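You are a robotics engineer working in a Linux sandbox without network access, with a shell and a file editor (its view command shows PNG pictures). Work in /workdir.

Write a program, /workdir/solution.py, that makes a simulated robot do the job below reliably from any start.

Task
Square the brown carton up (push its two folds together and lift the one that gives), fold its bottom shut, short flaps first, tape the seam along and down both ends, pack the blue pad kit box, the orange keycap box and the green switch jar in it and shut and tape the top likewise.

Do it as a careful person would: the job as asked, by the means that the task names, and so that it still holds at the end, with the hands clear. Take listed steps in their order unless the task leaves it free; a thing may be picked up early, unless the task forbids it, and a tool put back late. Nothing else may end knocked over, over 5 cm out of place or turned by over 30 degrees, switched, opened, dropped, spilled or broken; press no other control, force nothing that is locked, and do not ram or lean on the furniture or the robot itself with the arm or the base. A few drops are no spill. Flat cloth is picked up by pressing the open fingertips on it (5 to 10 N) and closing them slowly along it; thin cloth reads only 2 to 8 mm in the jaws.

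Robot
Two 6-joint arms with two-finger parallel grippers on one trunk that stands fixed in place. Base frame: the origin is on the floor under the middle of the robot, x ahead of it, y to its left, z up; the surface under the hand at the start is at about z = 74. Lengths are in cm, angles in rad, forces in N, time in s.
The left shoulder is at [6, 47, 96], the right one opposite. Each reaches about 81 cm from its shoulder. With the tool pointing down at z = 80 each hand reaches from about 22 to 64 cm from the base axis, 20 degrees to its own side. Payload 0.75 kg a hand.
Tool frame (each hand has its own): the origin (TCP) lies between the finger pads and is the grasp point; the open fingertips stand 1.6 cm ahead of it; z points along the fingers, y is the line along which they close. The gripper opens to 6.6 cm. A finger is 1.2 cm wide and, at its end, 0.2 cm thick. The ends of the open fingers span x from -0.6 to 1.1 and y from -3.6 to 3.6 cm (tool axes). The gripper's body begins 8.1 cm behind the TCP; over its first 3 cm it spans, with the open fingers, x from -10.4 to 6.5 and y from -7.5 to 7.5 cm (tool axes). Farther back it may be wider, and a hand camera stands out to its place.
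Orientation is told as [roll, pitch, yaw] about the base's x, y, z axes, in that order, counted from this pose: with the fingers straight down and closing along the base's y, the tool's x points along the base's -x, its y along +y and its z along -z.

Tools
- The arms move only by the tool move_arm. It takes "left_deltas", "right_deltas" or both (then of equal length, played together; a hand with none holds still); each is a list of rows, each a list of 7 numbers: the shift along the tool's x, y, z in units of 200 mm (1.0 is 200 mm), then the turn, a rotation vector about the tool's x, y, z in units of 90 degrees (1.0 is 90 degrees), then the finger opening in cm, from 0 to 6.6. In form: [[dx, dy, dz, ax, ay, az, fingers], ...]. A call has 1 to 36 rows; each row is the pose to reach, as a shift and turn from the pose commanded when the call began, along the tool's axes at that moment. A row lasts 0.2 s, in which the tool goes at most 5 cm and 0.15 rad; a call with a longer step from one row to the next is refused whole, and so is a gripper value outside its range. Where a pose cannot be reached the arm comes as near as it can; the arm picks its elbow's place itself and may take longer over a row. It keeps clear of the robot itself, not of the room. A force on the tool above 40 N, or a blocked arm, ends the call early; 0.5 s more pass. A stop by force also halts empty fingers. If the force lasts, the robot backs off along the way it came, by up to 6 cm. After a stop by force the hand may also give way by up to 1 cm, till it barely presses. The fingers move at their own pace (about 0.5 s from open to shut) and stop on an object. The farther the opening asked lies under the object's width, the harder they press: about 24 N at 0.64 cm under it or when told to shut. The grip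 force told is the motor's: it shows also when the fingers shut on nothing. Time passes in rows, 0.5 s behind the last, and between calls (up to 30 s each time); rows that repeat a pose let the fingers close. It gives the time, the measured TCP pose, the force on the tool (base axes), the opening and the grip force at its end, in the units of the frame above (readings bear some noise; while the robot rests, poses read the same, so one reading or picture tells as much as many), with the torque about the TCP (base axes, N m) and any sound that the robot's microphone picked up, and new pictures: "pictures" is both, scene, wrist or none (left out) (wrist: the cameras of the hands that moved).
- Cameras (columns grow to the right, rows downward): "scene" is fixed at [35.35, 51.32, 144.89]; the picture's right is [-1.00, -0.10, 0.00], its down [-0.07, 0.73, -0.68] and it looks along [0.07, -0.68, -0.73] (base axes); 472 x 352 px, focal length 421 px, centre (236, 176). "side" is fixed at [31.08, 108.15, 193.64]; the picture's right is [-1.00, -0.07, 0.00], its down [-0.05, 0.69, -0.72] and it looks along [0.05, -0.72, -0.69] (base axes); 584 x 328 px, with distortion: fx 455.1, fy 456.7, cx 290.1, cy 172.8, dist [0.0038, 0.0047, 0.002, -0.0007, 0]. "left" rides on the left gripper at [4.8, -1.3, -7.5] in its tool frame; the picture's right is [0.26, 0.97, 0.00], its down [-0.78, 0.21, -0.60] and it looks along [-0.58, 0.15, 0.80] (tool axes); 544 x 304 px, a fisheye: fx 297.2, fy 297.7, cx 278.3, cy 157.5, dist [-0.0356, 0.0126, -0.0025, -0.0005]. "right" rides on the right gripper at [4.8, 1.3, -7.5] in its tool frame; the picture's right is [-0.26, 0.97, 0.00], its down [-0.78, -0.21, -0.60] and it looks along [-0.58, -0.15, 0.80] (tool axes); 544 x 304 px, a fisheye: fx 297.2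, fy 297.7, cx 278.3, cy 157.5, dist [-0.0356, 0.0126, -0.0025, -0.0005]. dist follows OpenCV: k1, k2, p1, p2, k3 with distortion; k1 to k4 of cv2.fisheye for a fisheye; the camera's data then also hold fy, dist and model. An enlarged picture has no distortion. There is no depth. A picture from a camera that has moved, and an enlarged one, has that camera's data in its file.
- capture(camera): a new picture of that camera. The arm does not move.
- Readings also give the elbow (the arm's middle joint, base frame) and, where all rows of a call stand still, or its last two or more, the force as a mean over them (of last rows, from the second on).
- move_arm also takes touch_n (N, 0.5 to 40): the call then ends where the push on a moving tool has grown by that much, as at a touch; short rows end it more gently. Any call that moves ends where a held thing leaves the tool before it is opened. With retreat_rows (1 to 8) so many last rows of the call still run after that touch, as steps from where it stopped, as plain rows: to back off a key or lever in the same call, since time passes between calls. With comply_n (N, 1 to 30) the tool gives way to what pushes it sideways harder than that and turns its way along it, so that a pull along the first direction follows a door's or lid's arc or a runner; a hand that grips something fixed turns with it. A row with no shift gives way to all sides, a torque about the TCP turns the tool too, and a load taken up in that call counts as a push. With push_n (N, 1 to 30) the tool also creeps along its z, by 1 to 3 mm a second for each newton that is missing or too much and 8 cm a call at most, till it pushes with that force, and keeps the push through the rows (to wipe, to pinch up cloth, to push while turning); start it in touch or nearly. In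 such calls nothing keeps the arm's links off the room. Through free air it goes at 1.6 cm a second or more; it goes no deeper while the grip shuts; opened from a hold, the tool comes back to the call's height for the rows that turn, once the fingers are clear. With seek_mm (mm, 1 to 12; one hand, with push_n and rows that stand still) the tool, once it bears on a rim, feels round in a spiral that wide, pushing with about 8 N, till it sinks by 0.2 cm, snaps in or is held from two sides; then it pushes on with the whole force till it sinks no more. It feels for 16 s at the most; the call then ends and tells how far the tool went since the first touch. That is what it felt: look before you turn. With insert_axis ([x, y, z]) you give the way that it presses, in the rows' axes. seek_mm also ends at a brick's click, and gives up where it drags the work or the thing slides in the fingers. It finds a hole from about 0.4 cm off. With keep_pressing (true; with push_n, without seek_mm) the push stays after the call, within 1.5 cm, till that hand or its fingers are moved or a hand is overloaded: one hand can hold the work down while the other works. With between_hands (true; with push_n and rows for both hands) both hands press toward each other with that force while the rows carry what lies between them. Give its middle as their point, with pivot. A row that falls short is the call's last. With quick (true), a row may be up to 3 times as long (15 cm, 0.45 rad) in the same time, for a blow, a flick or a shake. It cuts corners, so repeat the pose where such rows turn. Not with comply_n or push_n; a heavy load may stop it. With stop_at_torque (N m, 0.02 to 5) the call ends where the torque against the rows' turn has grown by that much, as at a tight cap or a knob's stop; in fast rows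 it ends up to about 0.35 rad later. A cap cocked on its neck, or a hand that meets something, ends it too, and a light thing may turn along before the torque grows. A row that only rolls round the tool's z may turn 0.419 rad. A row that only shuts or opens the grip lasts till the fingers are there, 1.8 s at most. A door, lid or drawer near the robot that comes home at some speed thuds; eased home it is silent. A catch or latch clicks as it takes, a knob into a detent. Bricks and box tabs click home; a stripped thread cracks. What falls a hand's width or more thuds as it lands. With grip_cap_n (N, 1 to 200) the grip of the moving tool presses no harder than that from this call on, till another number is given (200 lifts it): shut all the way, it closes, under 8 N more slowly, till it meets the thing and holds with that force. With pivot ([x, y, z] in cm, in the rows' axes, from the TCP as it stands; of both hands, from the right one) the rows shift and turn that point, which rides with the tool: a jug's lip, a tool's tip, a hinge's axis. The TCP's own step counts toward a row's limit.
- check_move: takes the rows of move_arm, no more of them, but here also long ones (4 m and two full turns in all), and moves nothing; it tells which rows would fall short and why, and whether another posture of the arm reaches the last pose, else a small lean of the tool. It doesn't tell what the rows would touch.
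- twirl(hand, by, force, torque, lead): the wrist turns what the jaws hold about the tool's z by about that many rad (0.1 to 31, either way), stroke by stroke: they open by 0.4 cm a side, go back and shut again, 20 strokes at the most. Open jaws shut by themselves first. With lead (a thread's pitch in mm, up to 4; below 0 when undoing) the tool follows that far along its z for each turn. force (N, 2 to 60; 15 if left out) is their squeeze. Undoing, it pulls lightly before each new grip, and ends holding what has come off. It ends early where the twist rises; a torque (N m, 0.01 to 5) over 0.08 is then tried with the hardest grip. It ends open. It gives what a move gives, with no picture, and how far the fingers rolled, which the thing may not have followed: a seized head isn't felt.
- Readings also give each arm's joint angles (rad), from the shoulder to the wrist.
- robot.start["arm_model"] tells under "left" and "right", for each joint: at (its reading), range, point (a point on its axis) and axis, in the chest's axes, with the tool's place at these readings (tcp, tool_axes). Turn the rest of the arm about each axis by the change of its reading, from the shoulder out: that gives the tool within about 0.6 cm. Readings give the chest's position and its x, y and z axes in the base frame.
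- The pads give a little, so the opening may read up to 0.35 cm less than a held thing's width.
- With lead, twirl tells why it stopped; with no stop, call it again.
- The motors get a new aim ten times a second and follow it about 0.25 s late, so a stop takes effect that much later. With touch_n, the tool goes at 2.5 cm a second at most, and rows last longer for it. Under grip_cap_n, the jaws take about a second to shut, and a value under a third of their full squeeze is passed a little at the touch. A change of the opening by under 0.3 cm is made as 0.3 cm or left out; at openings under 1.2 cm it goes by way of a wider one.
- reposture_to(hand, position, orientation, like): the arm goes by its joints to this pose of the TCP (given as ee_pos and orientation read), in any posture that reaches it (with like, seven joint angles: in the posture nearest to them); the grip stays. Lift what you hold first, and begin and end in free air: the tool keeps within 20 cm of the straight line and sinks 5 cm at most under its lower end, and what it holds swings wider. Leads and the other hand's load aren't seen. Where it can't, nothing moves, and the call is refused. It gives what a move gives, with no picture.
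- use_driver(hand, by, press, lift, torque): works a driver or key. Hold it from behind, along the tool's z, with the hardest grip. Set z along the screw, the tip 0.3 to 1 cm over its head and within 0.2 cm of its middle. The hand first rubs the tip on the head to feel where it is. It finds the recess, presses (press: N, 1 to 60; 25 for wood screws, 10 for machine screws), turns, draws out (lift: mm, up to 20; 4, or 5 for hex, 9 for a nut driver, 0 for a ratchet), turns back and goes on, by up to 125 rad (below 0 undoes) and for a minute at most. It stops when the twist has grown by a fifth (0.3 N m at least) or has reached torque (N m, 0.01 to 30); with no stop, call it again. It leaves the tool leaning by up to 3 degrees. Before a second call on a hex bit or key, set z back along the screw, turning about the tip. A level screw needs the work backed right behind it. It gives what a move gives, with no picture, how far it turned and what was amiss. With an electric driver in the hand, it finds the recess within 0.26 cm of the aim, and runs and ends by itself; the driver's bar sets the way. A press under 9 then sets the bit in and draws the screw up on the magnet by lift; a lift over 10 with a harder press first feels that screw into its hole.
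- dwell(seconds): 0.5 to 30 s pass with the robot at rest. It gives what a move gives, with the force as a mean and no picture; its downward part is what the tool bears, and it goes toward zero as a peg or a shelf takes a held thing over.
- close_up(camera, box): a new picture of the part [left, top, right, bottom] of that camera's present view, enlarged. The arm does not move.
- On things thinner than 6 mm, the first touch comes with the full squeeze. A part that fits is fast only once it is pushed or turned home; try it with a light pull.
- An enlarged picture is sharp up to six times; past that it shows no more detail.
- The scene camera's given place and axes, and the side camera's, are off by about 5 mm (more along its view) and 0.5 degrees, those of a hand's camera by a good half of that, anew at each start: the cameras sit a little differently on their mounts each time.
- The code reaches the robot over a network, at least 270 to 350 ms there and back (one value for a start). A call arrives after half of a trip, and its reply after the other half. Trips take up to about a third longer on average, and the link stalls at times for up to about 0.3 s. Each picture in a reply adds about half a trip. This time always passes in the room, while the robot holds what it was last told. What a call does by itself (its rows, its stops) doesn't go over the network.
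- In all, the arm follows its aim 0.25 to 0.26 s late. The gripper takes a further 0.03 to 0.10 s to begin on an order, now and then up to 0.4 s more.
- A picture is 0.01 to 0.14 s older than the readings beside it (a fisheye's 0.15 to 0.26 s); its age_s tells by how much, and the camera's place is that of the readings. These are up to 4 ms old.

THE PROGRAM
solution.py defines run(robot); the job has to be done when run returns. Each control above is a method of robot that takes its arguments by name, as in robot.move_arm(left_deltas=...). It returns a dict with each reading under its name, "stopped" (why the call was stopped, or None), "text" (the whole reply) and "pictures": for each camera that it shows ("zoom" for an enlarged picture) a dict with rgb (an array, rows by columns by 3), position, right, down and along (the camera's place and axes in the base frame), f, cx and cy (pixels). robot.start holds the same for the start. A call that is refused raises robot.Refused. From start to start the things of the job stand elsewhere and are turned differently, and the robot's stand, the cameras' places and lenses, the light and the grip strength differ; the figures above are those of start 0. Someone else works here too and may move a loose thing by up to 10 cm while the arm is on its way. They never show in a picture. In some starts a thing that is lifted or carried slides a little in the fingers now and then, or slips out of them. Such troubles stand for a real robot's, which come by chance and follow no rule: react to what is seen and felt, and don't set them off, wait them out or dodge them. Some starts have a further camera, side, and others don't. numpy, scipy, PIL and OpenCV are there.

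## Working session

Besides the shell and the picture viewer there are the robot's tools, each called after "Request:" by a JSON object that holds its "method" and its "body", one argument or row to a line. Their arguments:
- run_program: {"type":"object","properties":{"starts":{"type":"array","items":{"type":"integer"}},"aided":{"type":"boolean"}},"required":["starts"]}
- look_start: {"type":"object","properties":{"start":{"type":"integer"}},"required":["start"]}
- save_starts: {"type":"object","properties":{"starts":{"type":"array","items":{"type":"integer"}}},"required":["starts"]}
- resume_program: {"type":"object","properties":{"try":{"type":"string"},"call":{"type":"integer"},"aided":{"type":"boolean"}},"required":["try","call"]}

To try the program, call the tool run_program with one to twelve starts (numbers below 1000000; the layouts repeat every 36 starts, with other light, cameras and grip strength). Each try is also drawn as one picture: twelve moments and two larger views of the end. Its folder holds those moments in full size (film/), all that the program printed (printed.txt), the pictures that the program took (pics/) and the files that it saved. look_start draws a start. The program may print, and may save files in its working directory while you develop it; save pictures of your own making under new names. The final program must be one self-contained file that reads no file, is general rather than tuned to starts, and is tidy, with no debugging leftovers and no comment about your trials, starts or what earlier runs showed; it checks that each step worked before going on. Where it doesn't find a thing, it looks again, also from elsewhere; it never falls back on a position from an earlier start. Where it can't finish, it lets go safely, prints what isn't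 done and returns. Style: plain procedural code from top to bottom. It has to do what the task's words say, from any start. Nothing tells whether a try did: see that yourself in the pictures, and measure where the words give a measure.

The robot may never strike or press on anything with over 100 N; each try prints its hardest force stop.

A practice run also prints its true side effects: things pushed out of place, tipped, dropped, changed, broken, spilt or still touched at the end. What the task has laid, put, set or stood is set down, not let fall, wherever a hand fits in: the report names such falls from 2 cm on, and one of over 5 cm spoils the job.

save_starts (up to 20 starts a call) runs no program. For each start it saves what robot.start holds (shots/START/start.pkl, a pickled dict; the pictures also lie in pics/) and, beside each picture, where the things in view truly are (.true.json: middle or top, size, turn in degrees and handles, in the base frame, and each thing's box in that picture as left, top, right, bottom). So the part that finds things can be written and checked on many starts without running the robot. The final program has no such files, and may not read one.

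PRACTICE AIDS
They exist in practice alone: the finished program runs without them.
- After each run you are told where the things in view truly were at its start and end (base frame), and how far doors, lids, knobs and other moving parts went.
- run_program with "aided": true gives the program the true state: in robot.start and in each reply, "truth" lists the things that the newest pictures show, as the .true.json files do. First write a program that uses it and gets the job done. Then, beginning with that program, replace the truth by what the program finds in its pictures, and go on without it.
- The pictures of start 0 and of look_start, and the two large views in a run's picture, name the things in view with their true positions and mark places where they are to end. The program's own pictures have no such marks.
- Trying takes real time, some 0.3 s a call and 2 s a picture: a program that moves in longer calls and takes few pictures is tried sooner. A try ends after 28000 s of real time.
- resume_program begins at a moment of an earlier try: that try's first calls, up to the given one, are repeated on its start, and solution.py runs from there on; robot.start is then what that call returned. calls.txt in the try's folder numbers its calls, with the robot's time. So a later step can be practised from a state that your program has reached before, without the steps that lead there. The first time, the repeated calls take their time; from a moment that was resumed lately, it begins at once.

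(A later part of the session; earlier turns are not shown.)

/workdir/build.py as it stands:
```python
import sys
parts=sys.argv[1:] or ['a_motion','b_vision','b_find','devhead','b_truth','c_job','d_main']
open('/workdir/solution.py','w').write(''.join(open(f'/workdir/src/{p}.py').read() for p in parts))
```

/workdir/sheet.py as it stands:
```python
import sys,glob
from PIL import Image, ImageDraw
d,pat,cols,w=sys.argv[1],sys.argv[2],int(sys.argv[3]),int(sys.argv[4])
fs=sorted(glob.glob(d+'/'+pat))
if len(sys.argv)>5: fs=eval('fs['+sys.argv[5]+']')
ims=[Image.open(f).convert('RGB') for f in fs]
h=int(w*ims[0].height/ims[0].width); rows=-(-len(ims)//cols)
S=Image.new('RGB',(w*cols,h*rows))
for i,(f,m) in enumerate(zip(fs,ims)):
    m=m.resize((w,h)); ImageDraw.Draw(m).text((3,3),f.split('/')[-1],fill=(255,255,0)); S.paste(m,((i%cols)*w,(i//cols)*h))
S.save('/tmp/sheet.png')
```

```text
truly, parts that move: brown carton back bottom flap turns from 90 (shut) to 0 (open) degrees: 0 at the start, -32.9 to 90.3 on the way, 48.6 at the end; brown carton front bottom flap turns from 90 (shut) to 0 (open) degrees: 0 at the start, -3.4 to 89.9 on the way, 52.4 at the end; brown carton left bottom flap turns from 90 (shut) to 0 (open) degrees: 0 at the start, 0 to 151 on the way, 88.4 at the end; brown carton back wall turns from 90 (shut) to 0 (open) degrees: 178 at the start, 45 to 178 on the way, 91.7 at the end; brown carton left wall turns from 90 (shut) to 0 (open) degrees: 2 at the start, 2 to 135 on the way, 88.3 at the end; brown carton back top flap turns from 90 (shut) to 0 (open) degrees: 0 at the start, -18.5 to 1 on the way, -3.1 at the end; brown carton front top flap turns from 90 (shut) to 0 (open) degrees: 0 at the start, -1.3 to 18.1 on the way, 6 at the end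; brown carton left top flap turns from 90 (shut) to 0 (open) degrees: 0 at the start, 0 to 0 on the way, -0 at the end
Not done: the carton has got out of reach, and the steps after that are not done

start 200: the program ran to its end; ended at 2737 s after 1394 calls; force stops 0; side effects: none; picture: runs/089_start200/film.png
truly, at the start (base frame, cm): brown carton middle [41.7, -5.2, 74.2], turned -76.0 degrees; blue pad kit box middle [27.2, 22.3, 75.9], turned 168.0 degrees; brown carton inside top [37.4, -6.3, 81.8], turned -76.0 degrees; orange keycap box middle [39.0, 18.1, 75.3], turned -86.0 degrees; green switch jar middle [50.9, 13.6, 76.2], turned -76.0 degrees; brown carton left bottom flap middle [32.6, -3.9, 74.8], turned to 0.0 degrees (shut 90.0, open 0.0); brown carton left wall middle [40.8, -1.8, 74.8], turned to 2.0 degrees (shut 90.0, open 0.0); brown carton front bottom flap middle [33.1, -7.4, 74.2], turned to 0.0 degrees (shut 90.0, open 0.0); brown carton left top flap middle [49.1, 0.4, 74.8], turned to 0.0 degrees (shut 90.0, open 0.0); brown carton back bottom flap middle [36.9, -21.9, 75.1], turned to 0.0 degrees (shut 90.0, open 0.0); green plug middle [38.4, 43.5, 74.5], turned -90.0 degrees; brown carton front top flap middle [50.3, -2.9, 74.2], turned to 0.0 degrees (shut 90.0, open 0.0); brown carton back wall middle [45.5, -19.7, 75.1], turned to 178.0 degrees (shut 90.0, open 0.0); brown carton right wall middle [46.3, -23.1, 74.4], turned to 2.0 degrees (shut 90.0, open 0.0); green cable middle [28.8, 48.5, 74.3]; second keyboard half middle [49.8, 48.7, 76.1], turned -90.0 degrees
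truly, at the end (base frame, cm): brown carton middle [36.3, 6.6, 79.2], turned -6.0 degrees; blue pad kit box middle [41.7, -2.0, 76.6], turned -96.0 degrees; brown carton inside top [35.5, -1.1, 74.8], turned -6.0 degrees; orange keycap box middle [28.9, -1.1, 76.0], turned 87.0 degrees; green switch jar middle [35.3, 0.1, 76.6], turned 86.0 degrees; brown carton front top flap middle [35.9, 2.8, 84.3], turned to 90.3 degrees (shut 90.0, open 0.0); brown carton left top flap middle [28.1, -0.3, 83.9], turned to 90.0 degrees (shut 90.0, open 0.0); brown carton back top flap middle [35.0, -4.9, 84.3], turned to 90.3 degrees (shut 90.0, open 0.0); brown carton back wall middle [34.5, -8.7, 79.2], turned to 89.9 degrees (shut 90.0, open 0.0); green plug middle [38.4, 43.5, 74.5], turned -90.0 degrees; brown carton left wall middle [24.3, 0.2, 79.2], turned to 90.1 degrees (shut 90.0, open 0.0); green cable middle [28.8, 48.5, 74.3]; brown carton right top flap middle [42.8, -1.9, 83.9], turned to 90.0 degrees (shut 90.0, open 0.0); brown carton front bottom flap middle [35.9, 2.8, 74.2], turned to 90.0 degrees (shut 90.0, open 0.0); brown carton left bottom flap middle [28.1, -0.3, 74.5], turned to 89.7 degrees (shut 90.0, open 0.0); red tape gun middle [49.6, -49.6, 76.9], turned 0.0 degrees
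truly, parts that move: brown carton left bottom flap turns from 90 (shut) to 0 (open) degrees: 0 at the start, 0 to 150.8 on the way, 89.7 at the end; brown carton left wall turns from 90 (shut) to 0 (open) degrees: 2 at the start, 2 to 135 on the way, 90.1 at the end; brown carton front bottom flap turns from 90 (shut) to 0 (open) degrees: 0 at the start, -2.2 to 90.4 on the way, 90 at the end; brown carton left top flap turns from 90 (shut) to 0 (open) degrees: 0 at the start, 0 to 139.5 on the way, 90 at the end; brown carton back bottom flap turns from 90 (shut) to 0 (open) degrees: 0 at the start, -2.1 to 90.4 on the way, 90 at the end; brown carton front top flap turns from 90 (shut) to 0 (open) degrees: 0 at the start, -67.9 to 90.3 on the way, 90.3 at the end; brown carton back wall turns from 90 (shut) to 0 (open) degrees: 178 at the start, 45 to 178 on the way, 89.9 at the end; brown carton right wall turns from 90 (shut) to 0 (open) degrees: 2 at the start, 2 to 135 on the way, 90.1 at the end
The carton is packed, shut and taped.

start 201: the program ran to its end; ended at 2809 s after 1571 calls; force stops 8, the hardest at 51 N; side effects: none; picture: runs/089_start201/film.png
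truly, at the start (base frame, cm): brown carton middle [32.3, -5.3, 74.2], turned -89.0 degrees; blue pad kit box middle [26.2, 12.6, 75.9], turned 170.0 degrees; brown carton inside top [27.8, -5.4, 81.8], turned -89.0 degrees; orange keycap box middle [40.6, 23.0, 75.3], turned -61.0 degrees; green switch jar middle [50.3, 14.0, 76.2], turned -90.0 degrees; brown carton left bottom flap middle [23.7, -1.9, 74.8], turned to 0.0 degrees (shut 90.0, open 0.0); brown carton left wall middle [32.2, -1.8, 74.8], turned to 2.0 degrees (shut 90.0, open 0.0); brown carton front bottom flap middle [23.4, -5.5, 74.2], turned to 0.0 degrees (shut 90.0, open 0.0); brown carton left top flap middle [40.7, -1.7, 74.8], turned to 0.0 degrees (shut 90.0, open 0.0); brown carton back wall middle [32.5, -20.3, 75.1], turned to 178.0 degrees (shut 90.0, open 0.0); brown carton back bottom flap middle [23.6, -20.4, 75.1], turned to 0.0 degrees (shut 90.0, open 0.0); brown carton front top flap middle [41.1, -5.2, 74.2], turned to 0.0 degrees (shut 90.0, open 0.0); brown carton right bottom flap middle [24.0, -24.0, 74.4], turned to -0.0 degrees (shut 90.0, open 0.0); brown carton right wall middle [32.5, -23.9, 74.4], turned to 2.0 degrees (shut 90.0, open 0.0); brown carton back top flap middle [41.3, -20.2, 75.1], turned to 0.0 degrees (shut 90.0, open 0.0); brown carton right top flap middle [41.0, -23.7, 74.4], turned to -0.0 degrees (shut 90.0, open 0.0)
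truly, at the end (base frame, cm): brown carton middle [37.5, 4.7, 79.2], turned -19.0 degrees; blue pad kit box middle [41.2, -3.9, 76.6], turned 67.0 degrees; brown carton inside top [35.0, -2.6, 74.8], turned -19.0 degrees; orange keycap box middle [28.7, -0.2, 76.0], turned 66.0 degrees; green switch jar middle [35.3, -0.1, 76.6], turned 6.0 degrees; brown carton left top flap middle [28.1, -0.2, 83.9], turned to 90.0 degrees (shut 90.0, open 0.0); brown carton front top flap middle [36.3, 1.1, 84.3], turned to 90.3 degrees (shut 90.0, open 0.0); brown carton back top flap middle [33.9, -6.3, 84.3], turned to 90.3 degrees (shut 90.0, open 0.0); brown carton back wall middle [32.6, -9.9, 79.2], turned to 90.5 degrees (shut 90.0, open 0.0); brown carton left wall middle [24.5, 1.1, 79.2], turned to 89.5 degrees (shut 90.0, open 0.0); green plug middle [38.4, 43.5, 74.5], turned -90.0 degrees; red tape gun middle [41.3, -48.4, 76.9], turned -18.0 degrees; brown carton right top flap middle [42.0, -5.0, 83.9], turned to 90.0 degrees (shut 90.0, open 0.0); green cable middle [28.8, 48.5, 74.3]; brown carton left bottom flap middle [28.1, -0.2, 74.5], turned to 89.7 degrees (shut 90.0, open 0.0); brown carton right wall middle [45.6, -6.2, 79.2], turned to 89.5 degrees (shut 90.0, open 0.0)
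truly, parts that move: brown carton left bottom flap turns from 90 (shut) to 0 (open) degrees: 0 at the start, 0 to 146.8 on the way, 89.7 at the end; brown carton left wall turns from 90 (shut) to 0 (open) degrees: 2 at the start, 2 to 135 on the way, 89.5 at the end; brown carton front bottom flap turns from 90 (shut) to 0 (open) degrees: 0 at the start, -5.2 to 90.3 on the way, 90 at the end; brown carton left top flap turns from 90 (shut) to 0 (open) degrees: 0 at the start, -1.5 to 140.6 on the way, 90 at the end; brown carton back wall turns from 90 (shut) to 0 (open) degrees: 178 at the start, 45 to 178 on the way, 90.5 at the end; brown carton back bottom flap turns from 90 (shut) to 0 (open) degrees: 0 at the start, -4.7 to 90.3 on the way, 90 at the end; brown carton front top flap turns from 90 (shut) to 0 (open) degrees: 0 at the start, -65.1 to 90.3 on the way, 90.3 at the end; brown carton right bottom flap turns from 90 (shut) to 0 (open) degrees: -0 at the start, -0 to 149.6 on the way, 89.7 at the end
The carton is packed, shut and taped.

start 202: the program ran to its end; ended at 1413 s after 746 calls; force stops 0; side effects: none; picture: runs/089_start202/film.png
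truly, at the start (base frame, cm): brown carton middle [38.0, -5.5, 74.2], turned -104.0 degrees; blue pad kit box middle [33.1, 16.5, 75.9], turned -94.0 degrees; brown carton inside top [33.7, -4.5, 81.8], turned -104.0 degrees; orange keycap box middle [45.2, 17.8, 75.3], turned 76.0 degrees; green switch jar middle [55.1, 12.4, 76.2], turned -73.0 degrees; brown carton back wall middle [34.4, -20.1, 75.1], turned to 178.0 degrees (shut 90.0, open 0.0); brown carton back bottom flap middle [25.8, -18.0, 75.1], turned to 0.0 degrees (shut 90.0, open 0.0); brown carton back top flap middle [43.1, -22.2, 75.1], turned to 0.0 degrees (shut 90.0, open 0.0); brown carton front bottom flap middle [29.4, -3.4, 74.2], turned to 0.0 degrees (shut 90.0, open 0.0); brown carton left wall middle [38.8, -2.1, 74.8], turned to 2.0 degrees (shut 90.0, open 0.0); brown carton left bottom flap middle [30.6, -0.1, 74.8], turned to 0.0 degrees (shut 90.0, open 0.0); brown carton front top flap middle [46.6, -7.6, 74.2], turned to 0.0 degrees (shut 90.0, open 0.0); brown carton left top flap middle [47.1, -4.1, 74.8], turned to 0.0 degrees (shut 90.0, open 0.0); leaflet middle [66.8, -19.0, 87.3], turned -92.0 degrees; green plug middle [43.4, 43.5, 74.5], turned -90.0 degrees; green cable middle [33.8, 48.5, 74.3]
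truly, at the end (base frame, cm): brown carton middle [37.1, 1.5, 86.6], turned 170.0 degrees; blue pad kit box middle [34.3, 25.8, 75.9], turned 0.0 degrees; brown carton inside top [35.7, -6.1, 91.1], turned 170.0 degrees; orange keycap box middle [49.0, 24.2, 75.3], turned 89.0 degrees; green switch jar middle [40.9, 35.3, 76.3], turned -43.0 degrees; brown carton back bottom flap middle [34.3, -10.5, 94.0], turned to 53.2 degrees (shut 90.0, open 0.0); brown carton back wall middle [33.8, -13.5, 86.6], turned to 92.6 degrees (shut 90.0, open 0.0); brown carton right bottom flap middle [28.1, -4.9, 91.3], turned to 90.0 degrees (shut 90.0, open 0.0); brown carton front bottom flap middle [36.5, -1.5, 94.0], turned to 53.2 degrees (shut 90.0, open 0.0); brown carton left bottom flap middle [42.7, -7.2, 91.3], turned to 90.0 degrees (shut 90.0, open 0.0); brown carton right wall middle [24.4, -4.1, 86.6], turned to 87.4 degrees (shut 90.0, open 0.0); brown carton back top flap middle [33.8, -13.4, 77.8], turned to 1.5 degrees (shut 90.0, open 0.0); brown carton left wall middle [46.4, -8.0, 86.6], turned to 87.4 degrees (shut 90.0, open 0.0); green cable middle [33.8, 48.5, 74.3]; green plug middle [43.4, 43.5, 74.5], turned -90.0 degrees; brown carton front top flap middle [37.1, 1.6, 77.8], turned to -1.3 degrees (shut 90.0, open 0.0)
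truly, parts that move: brown carton back wall turns from 90 (shut) to 0 (open) degrees: 178 at the start, 45 to 178 on the way, 92.6 at the end; brown carton back bottom flap turns from 90 (shut) to 0 (open) degrees: 0 at the start, -5.2 to 90.3 on the way, 53.2 at the end; brown carton back top flap turns from 90 (shut) to 0 (open) degrees: 0 at the start, -8.9 to 11.1 on the way, 1.5 at the end; brown carton front bottom flap turns from 90 (shut) to 0 (open) degrees: 0 at the start, -7 to 90.3 on the way, 53.2 at the end; brown carton left wall turns from 90 (shut) to 0 (open) degrees: 2 at the start, 2 to 135 on the way, 87.4 at the end; brown carton left bottom flap turns from 90 (shut) to 0 (open) degrees: 0 at the start, 0 to 147.4 on the way, 90 at the end; brown carton front top flap turns from 90 (shut) to 0 (open) degrees: 0 at the start, -6.2 to 11.9 on the way, -1.3 at the end; brown carton left top flap turns from 90 (shut) to 0 (open) degrees: 0 at the start, 0 to 0 on the way, 0 at the end
Not done: the tape gun is not picked up, and the steps after that are not done
```

```bash
cd /workdir; ls runs/089_start191 runs/089_start191/pics | head -20; ls runs/089_start191/pics | wc -l; sed -n '1,6p;700,712p' runs/089_start191/calls.txt | cut -c1-220; cat runs/089_start191/pics/$(ls runs/089_start191/pics | grep json | tail -1) | cut -c1-600
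```

```text
runs/089_start191:
calls.txt
film
film.png
pics
printed.txt
solution.py

runs/089_start191/pics:
000_left.json
000_left.png
000_right.json
000_right.png
000_scene.json
000_scene.png
000_side.json
000_side.png
008_left.json
008_left.png
009_right.json
242
1 1.0 s reposture_to
2 2.0 s reposture_to
3 3.3 s move_arm
4 6.7 s move_arm
5 7.7 s reposture_to
6 8.8 s reposture_to
700 1237.0 s capture
701 1238.4 s move_arm
702 1240.4 s move_arm
703 1241.5 s reposture_to
704 1241.8 s capture
705 1243.8 s move_arm
706 1247.1 s move_arm
707 1248.1 s reposture_to
708 1250.0 s move_arm
709 1251.0 s move_arm
710 1251.4 s capture
711 1253.0 s move_arm
712 1253.3 s capture
{"position": [18.09, 18.63, 109.73], "right": [0.7118, 0.6991, -0.0677], "down": [0.6682, -0.6443, 0.372], "along": [0.2164, -0.3101, -0.9258], "f": 297.2, "cx": 278.3, "cy": 157.5, "fy": 297.7, "dist": [-0.0356, 0.0126, -0.0025, -0.0005], "model": "fisheye", "age_s": 0.227}
```

View /workdir/runs/089_start199/film.png

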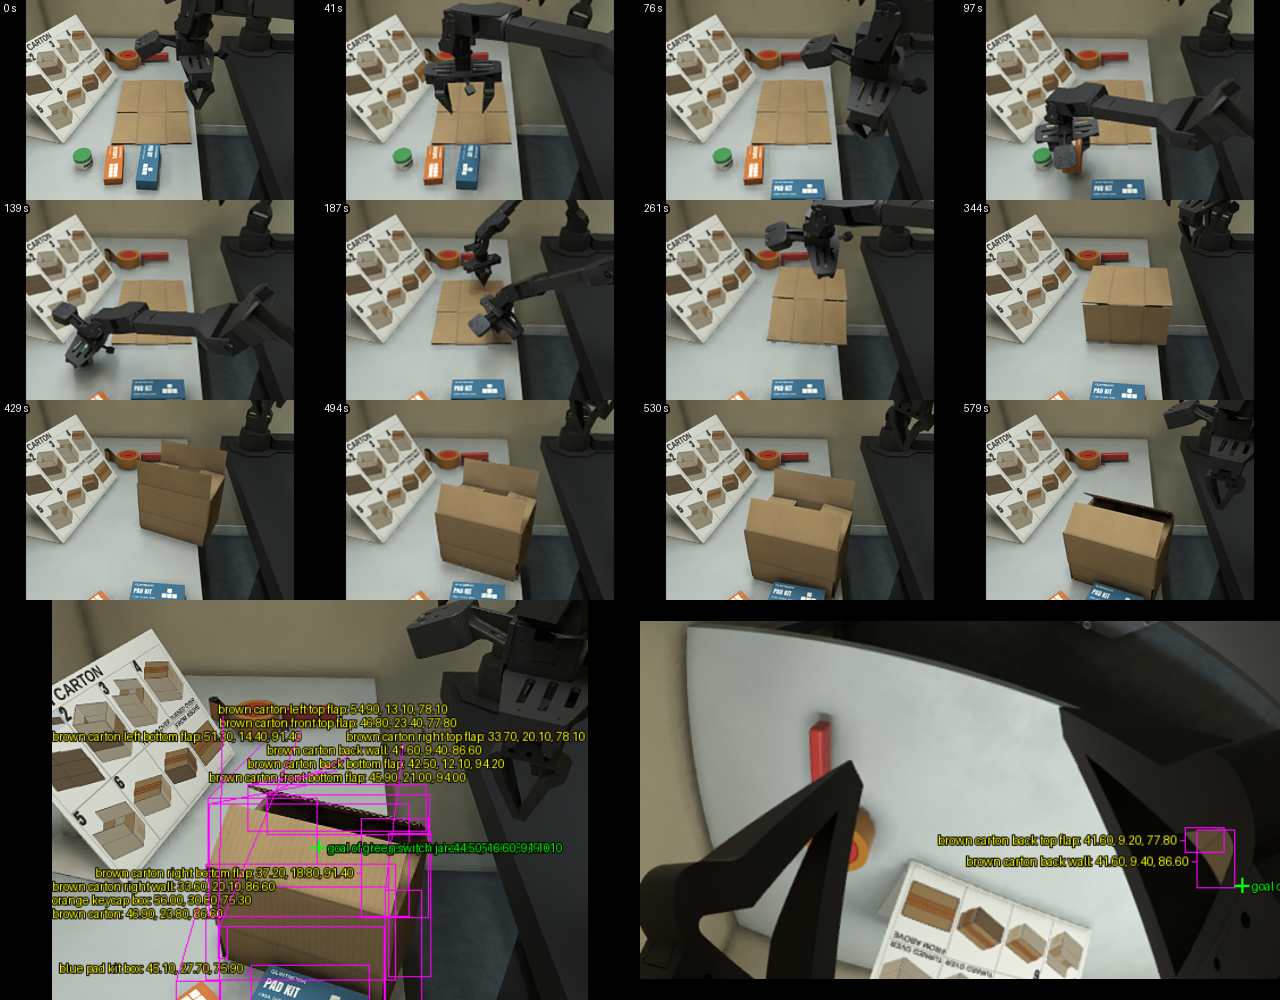

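```bash
cd /workdir; python3 sheet.py runs/089_start197/pics '*right.png' 5 320 '-25:' ; cp /tmp/sheet.png /tmp/s197.png; python3 sheet.py runs/089_start202/pics '*right.png' 5 320 '-35:'; cp /tmp/sheet.png /tmp/s202.png;  python3 sheet.py runs/089_start191/pics '*left.png' 5 320 '-20:'; cp /tmp/sheet.png /tmp/s191.png
```

```text
(no output)
```

View /tmp/s197.png

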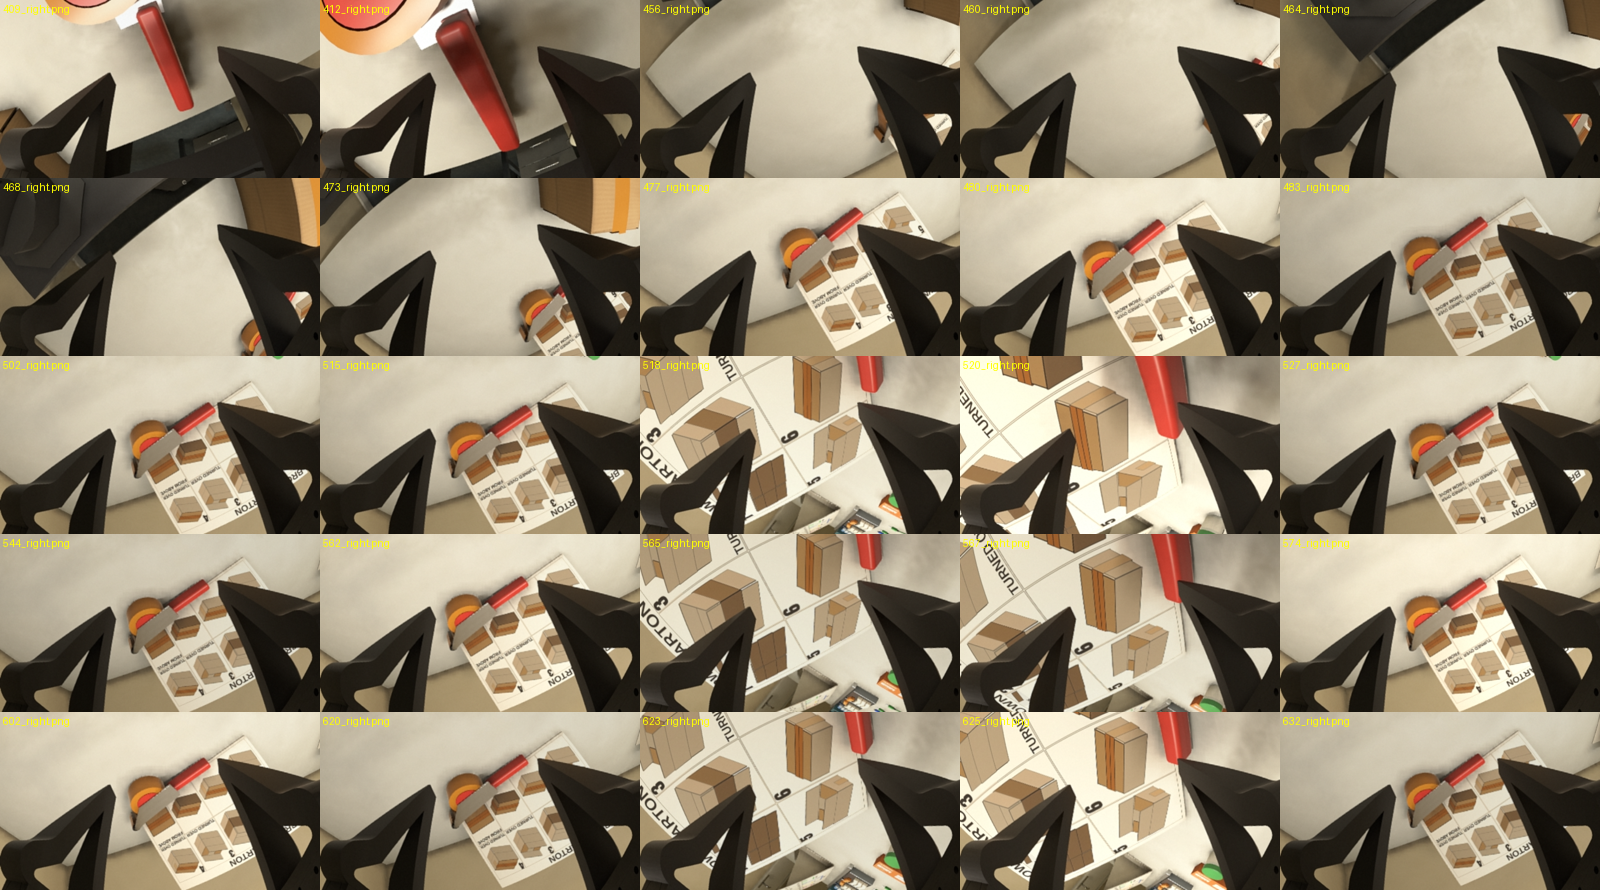

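View /tmp/s202.png

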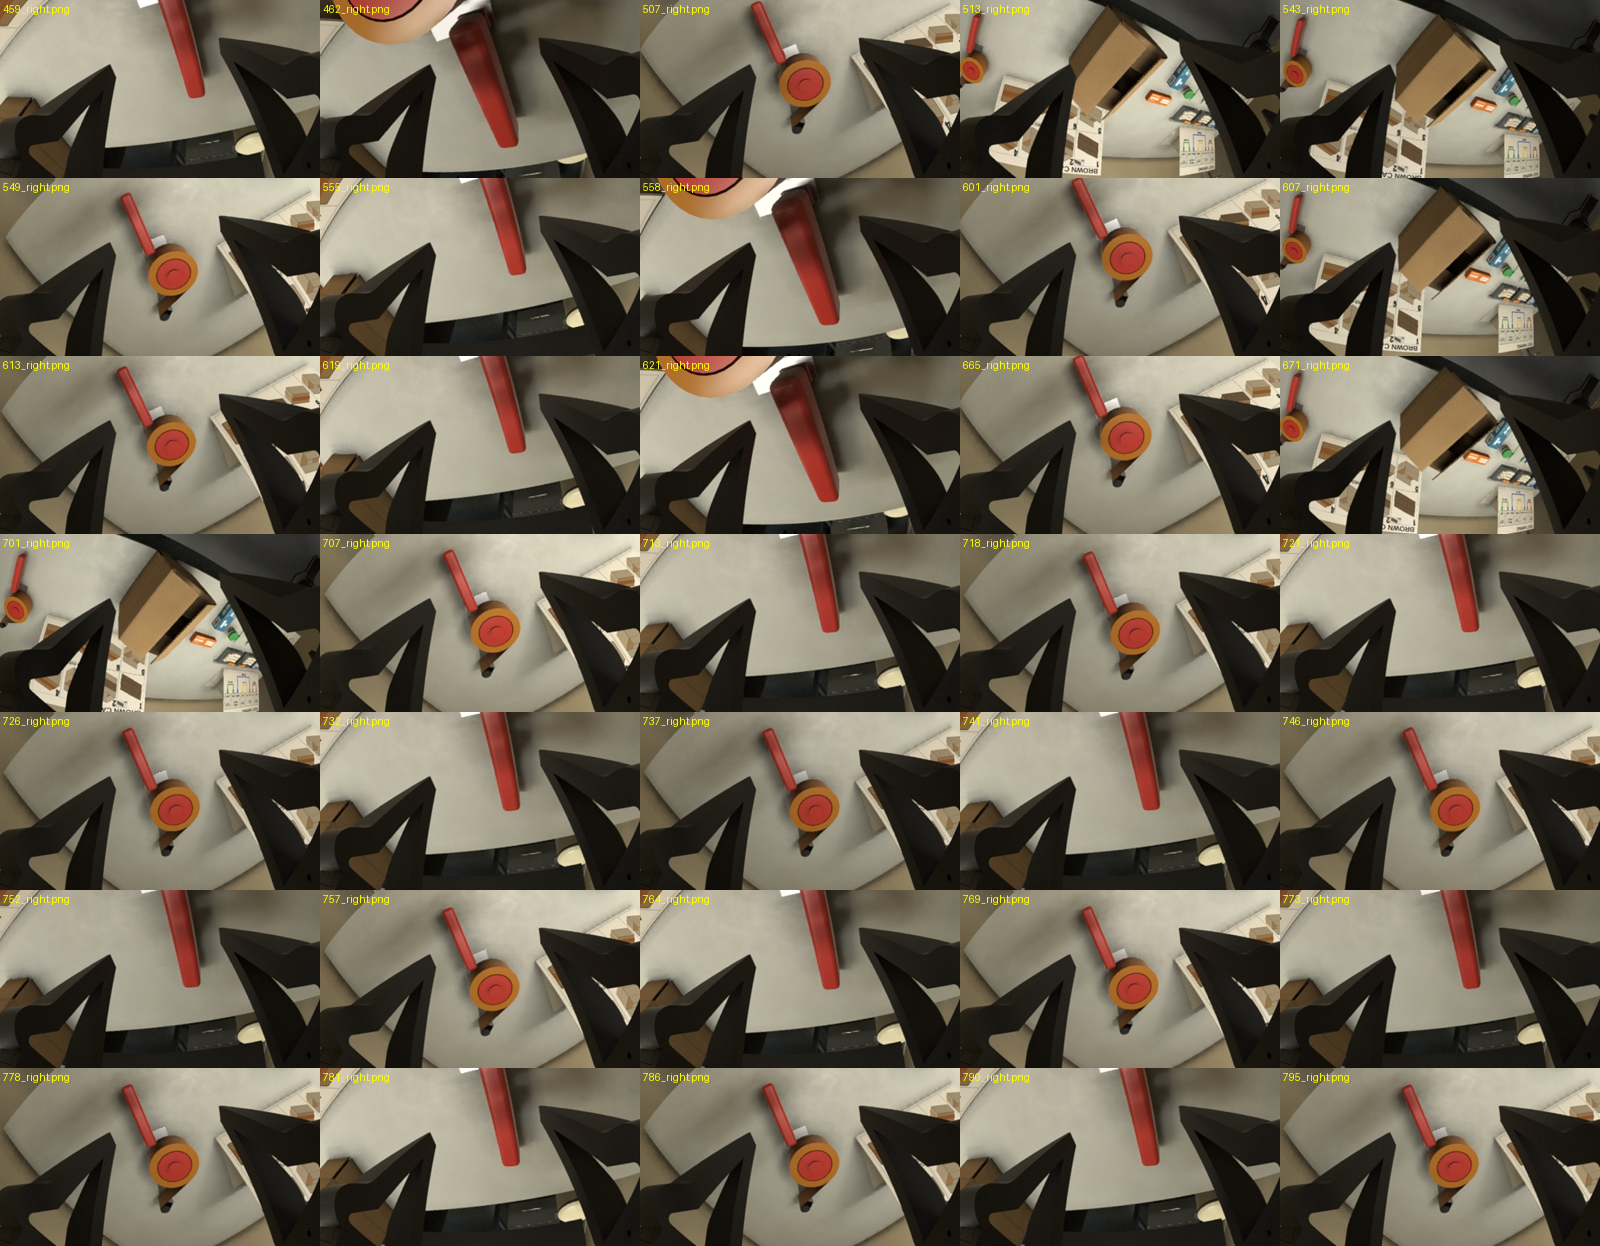

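View /tmp/s191.png

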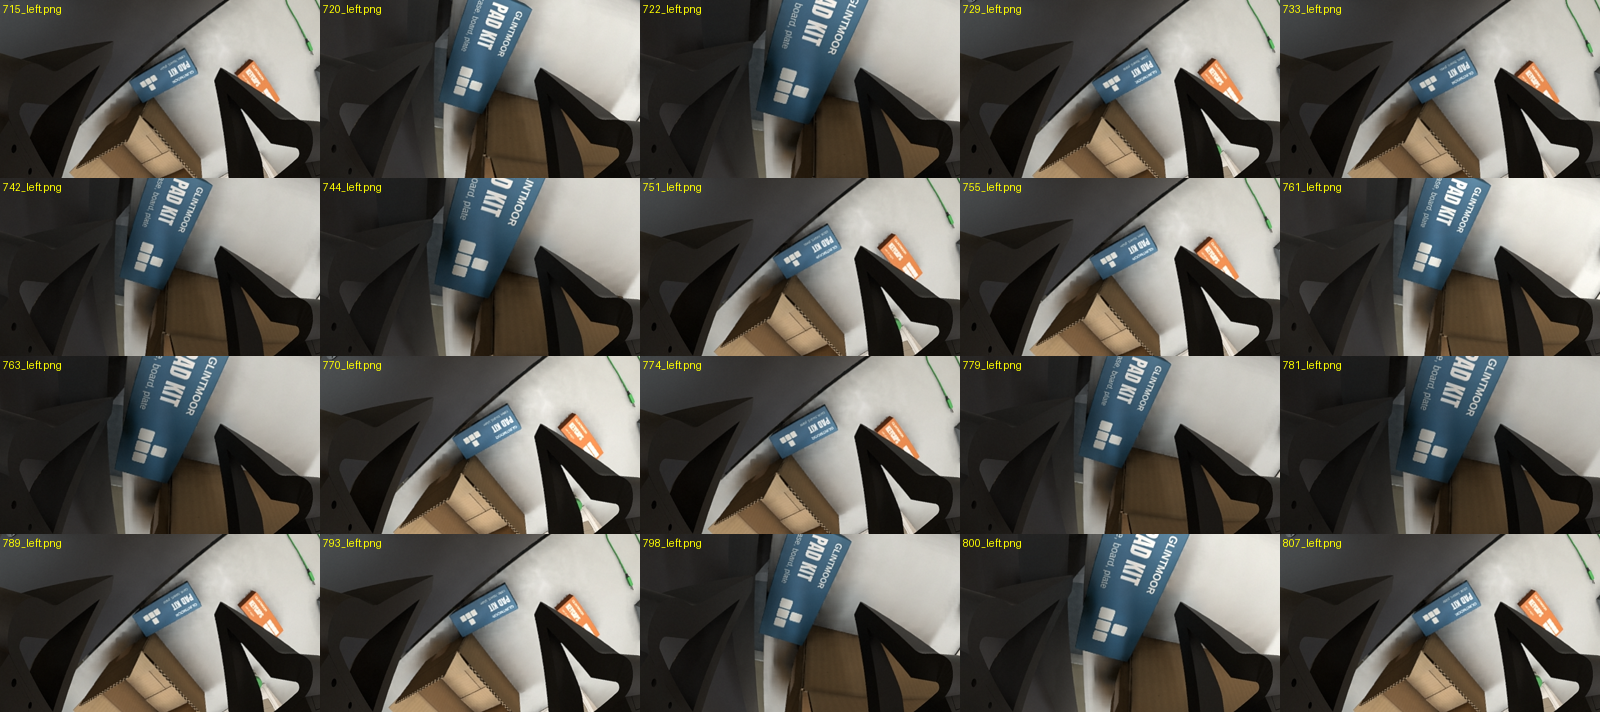

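```bash
cd /workdir; ls runs/089_start202/pics | grep left.png | sed -n '22,60p' | tr '\n' ' '; python3 sheet.py runs/089_start202/pics '*left.png' 4 400 '-20:'
```

```text
345_left.png 377_left.png 400_left.png 423_left.png 446_left.png 477_left.png 481_left.png 512_left.png 542_left.png 573_left.png 578_left.png 606_left.png 636_left.png 643_left.png 670_left.png 700_left.png 
```

View /tmp/sheet.png

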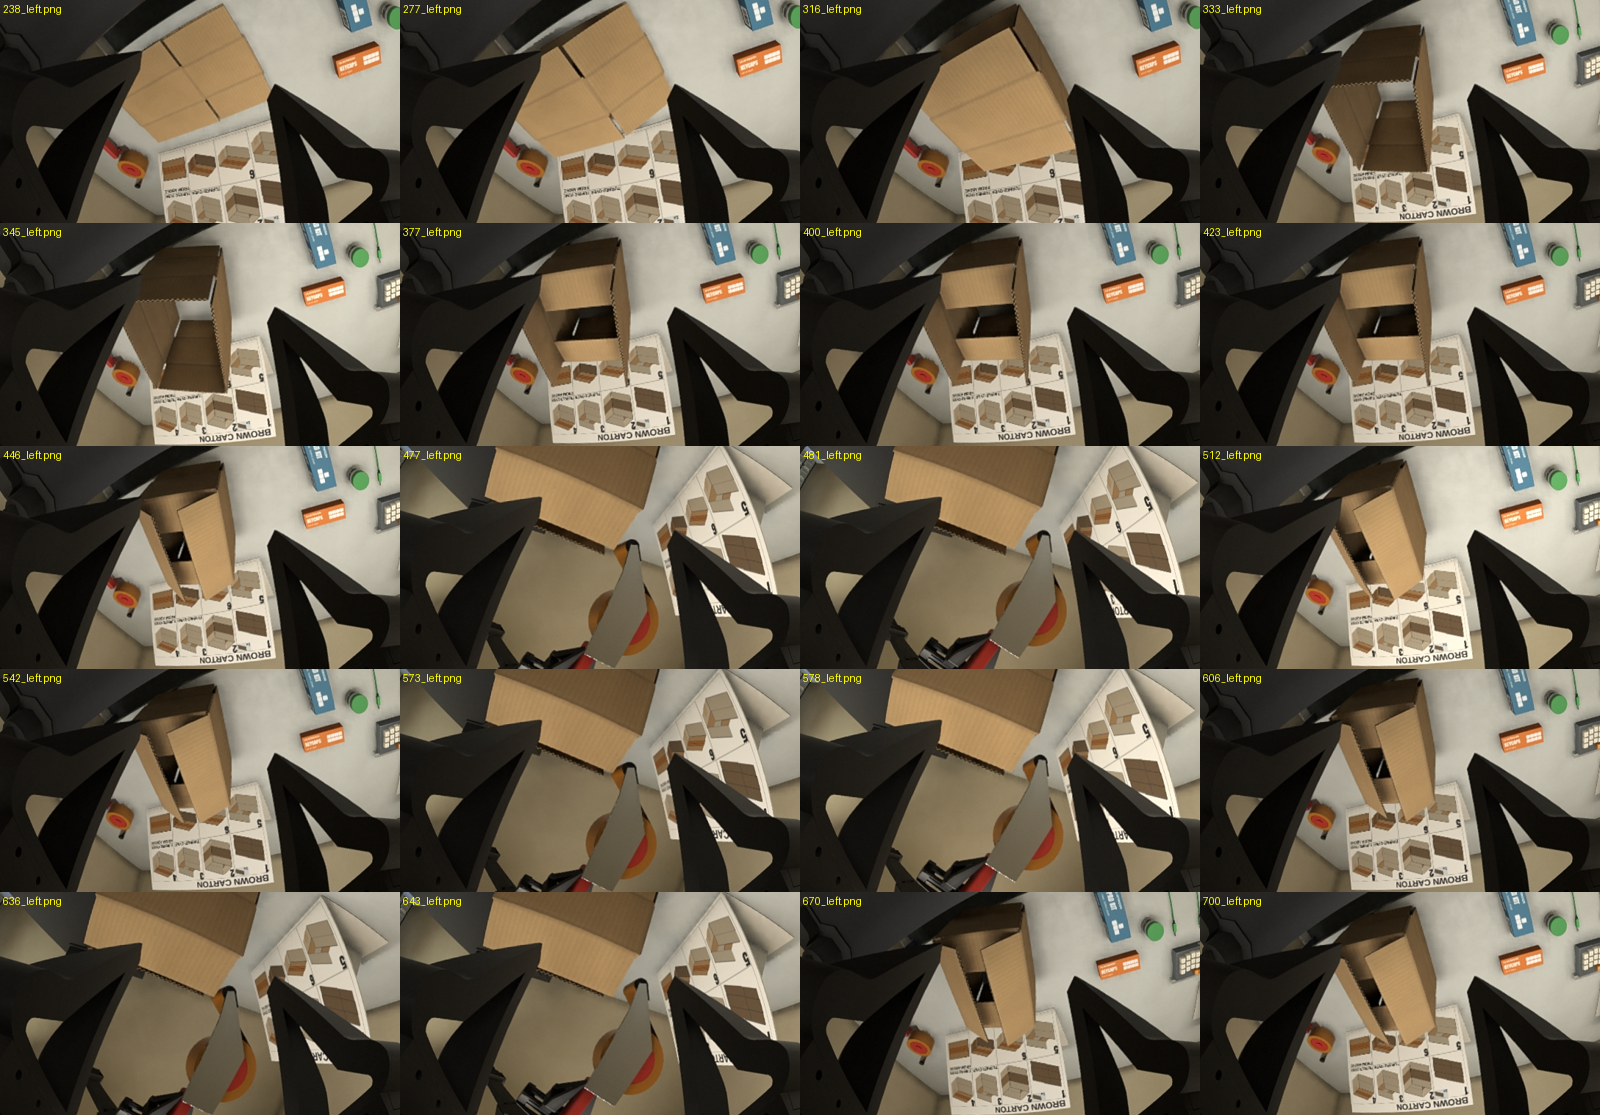

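```bash
cd /workdir; cp solution.py /tmp/final_089.py; python3 build.py
```

```text
(no output)
```

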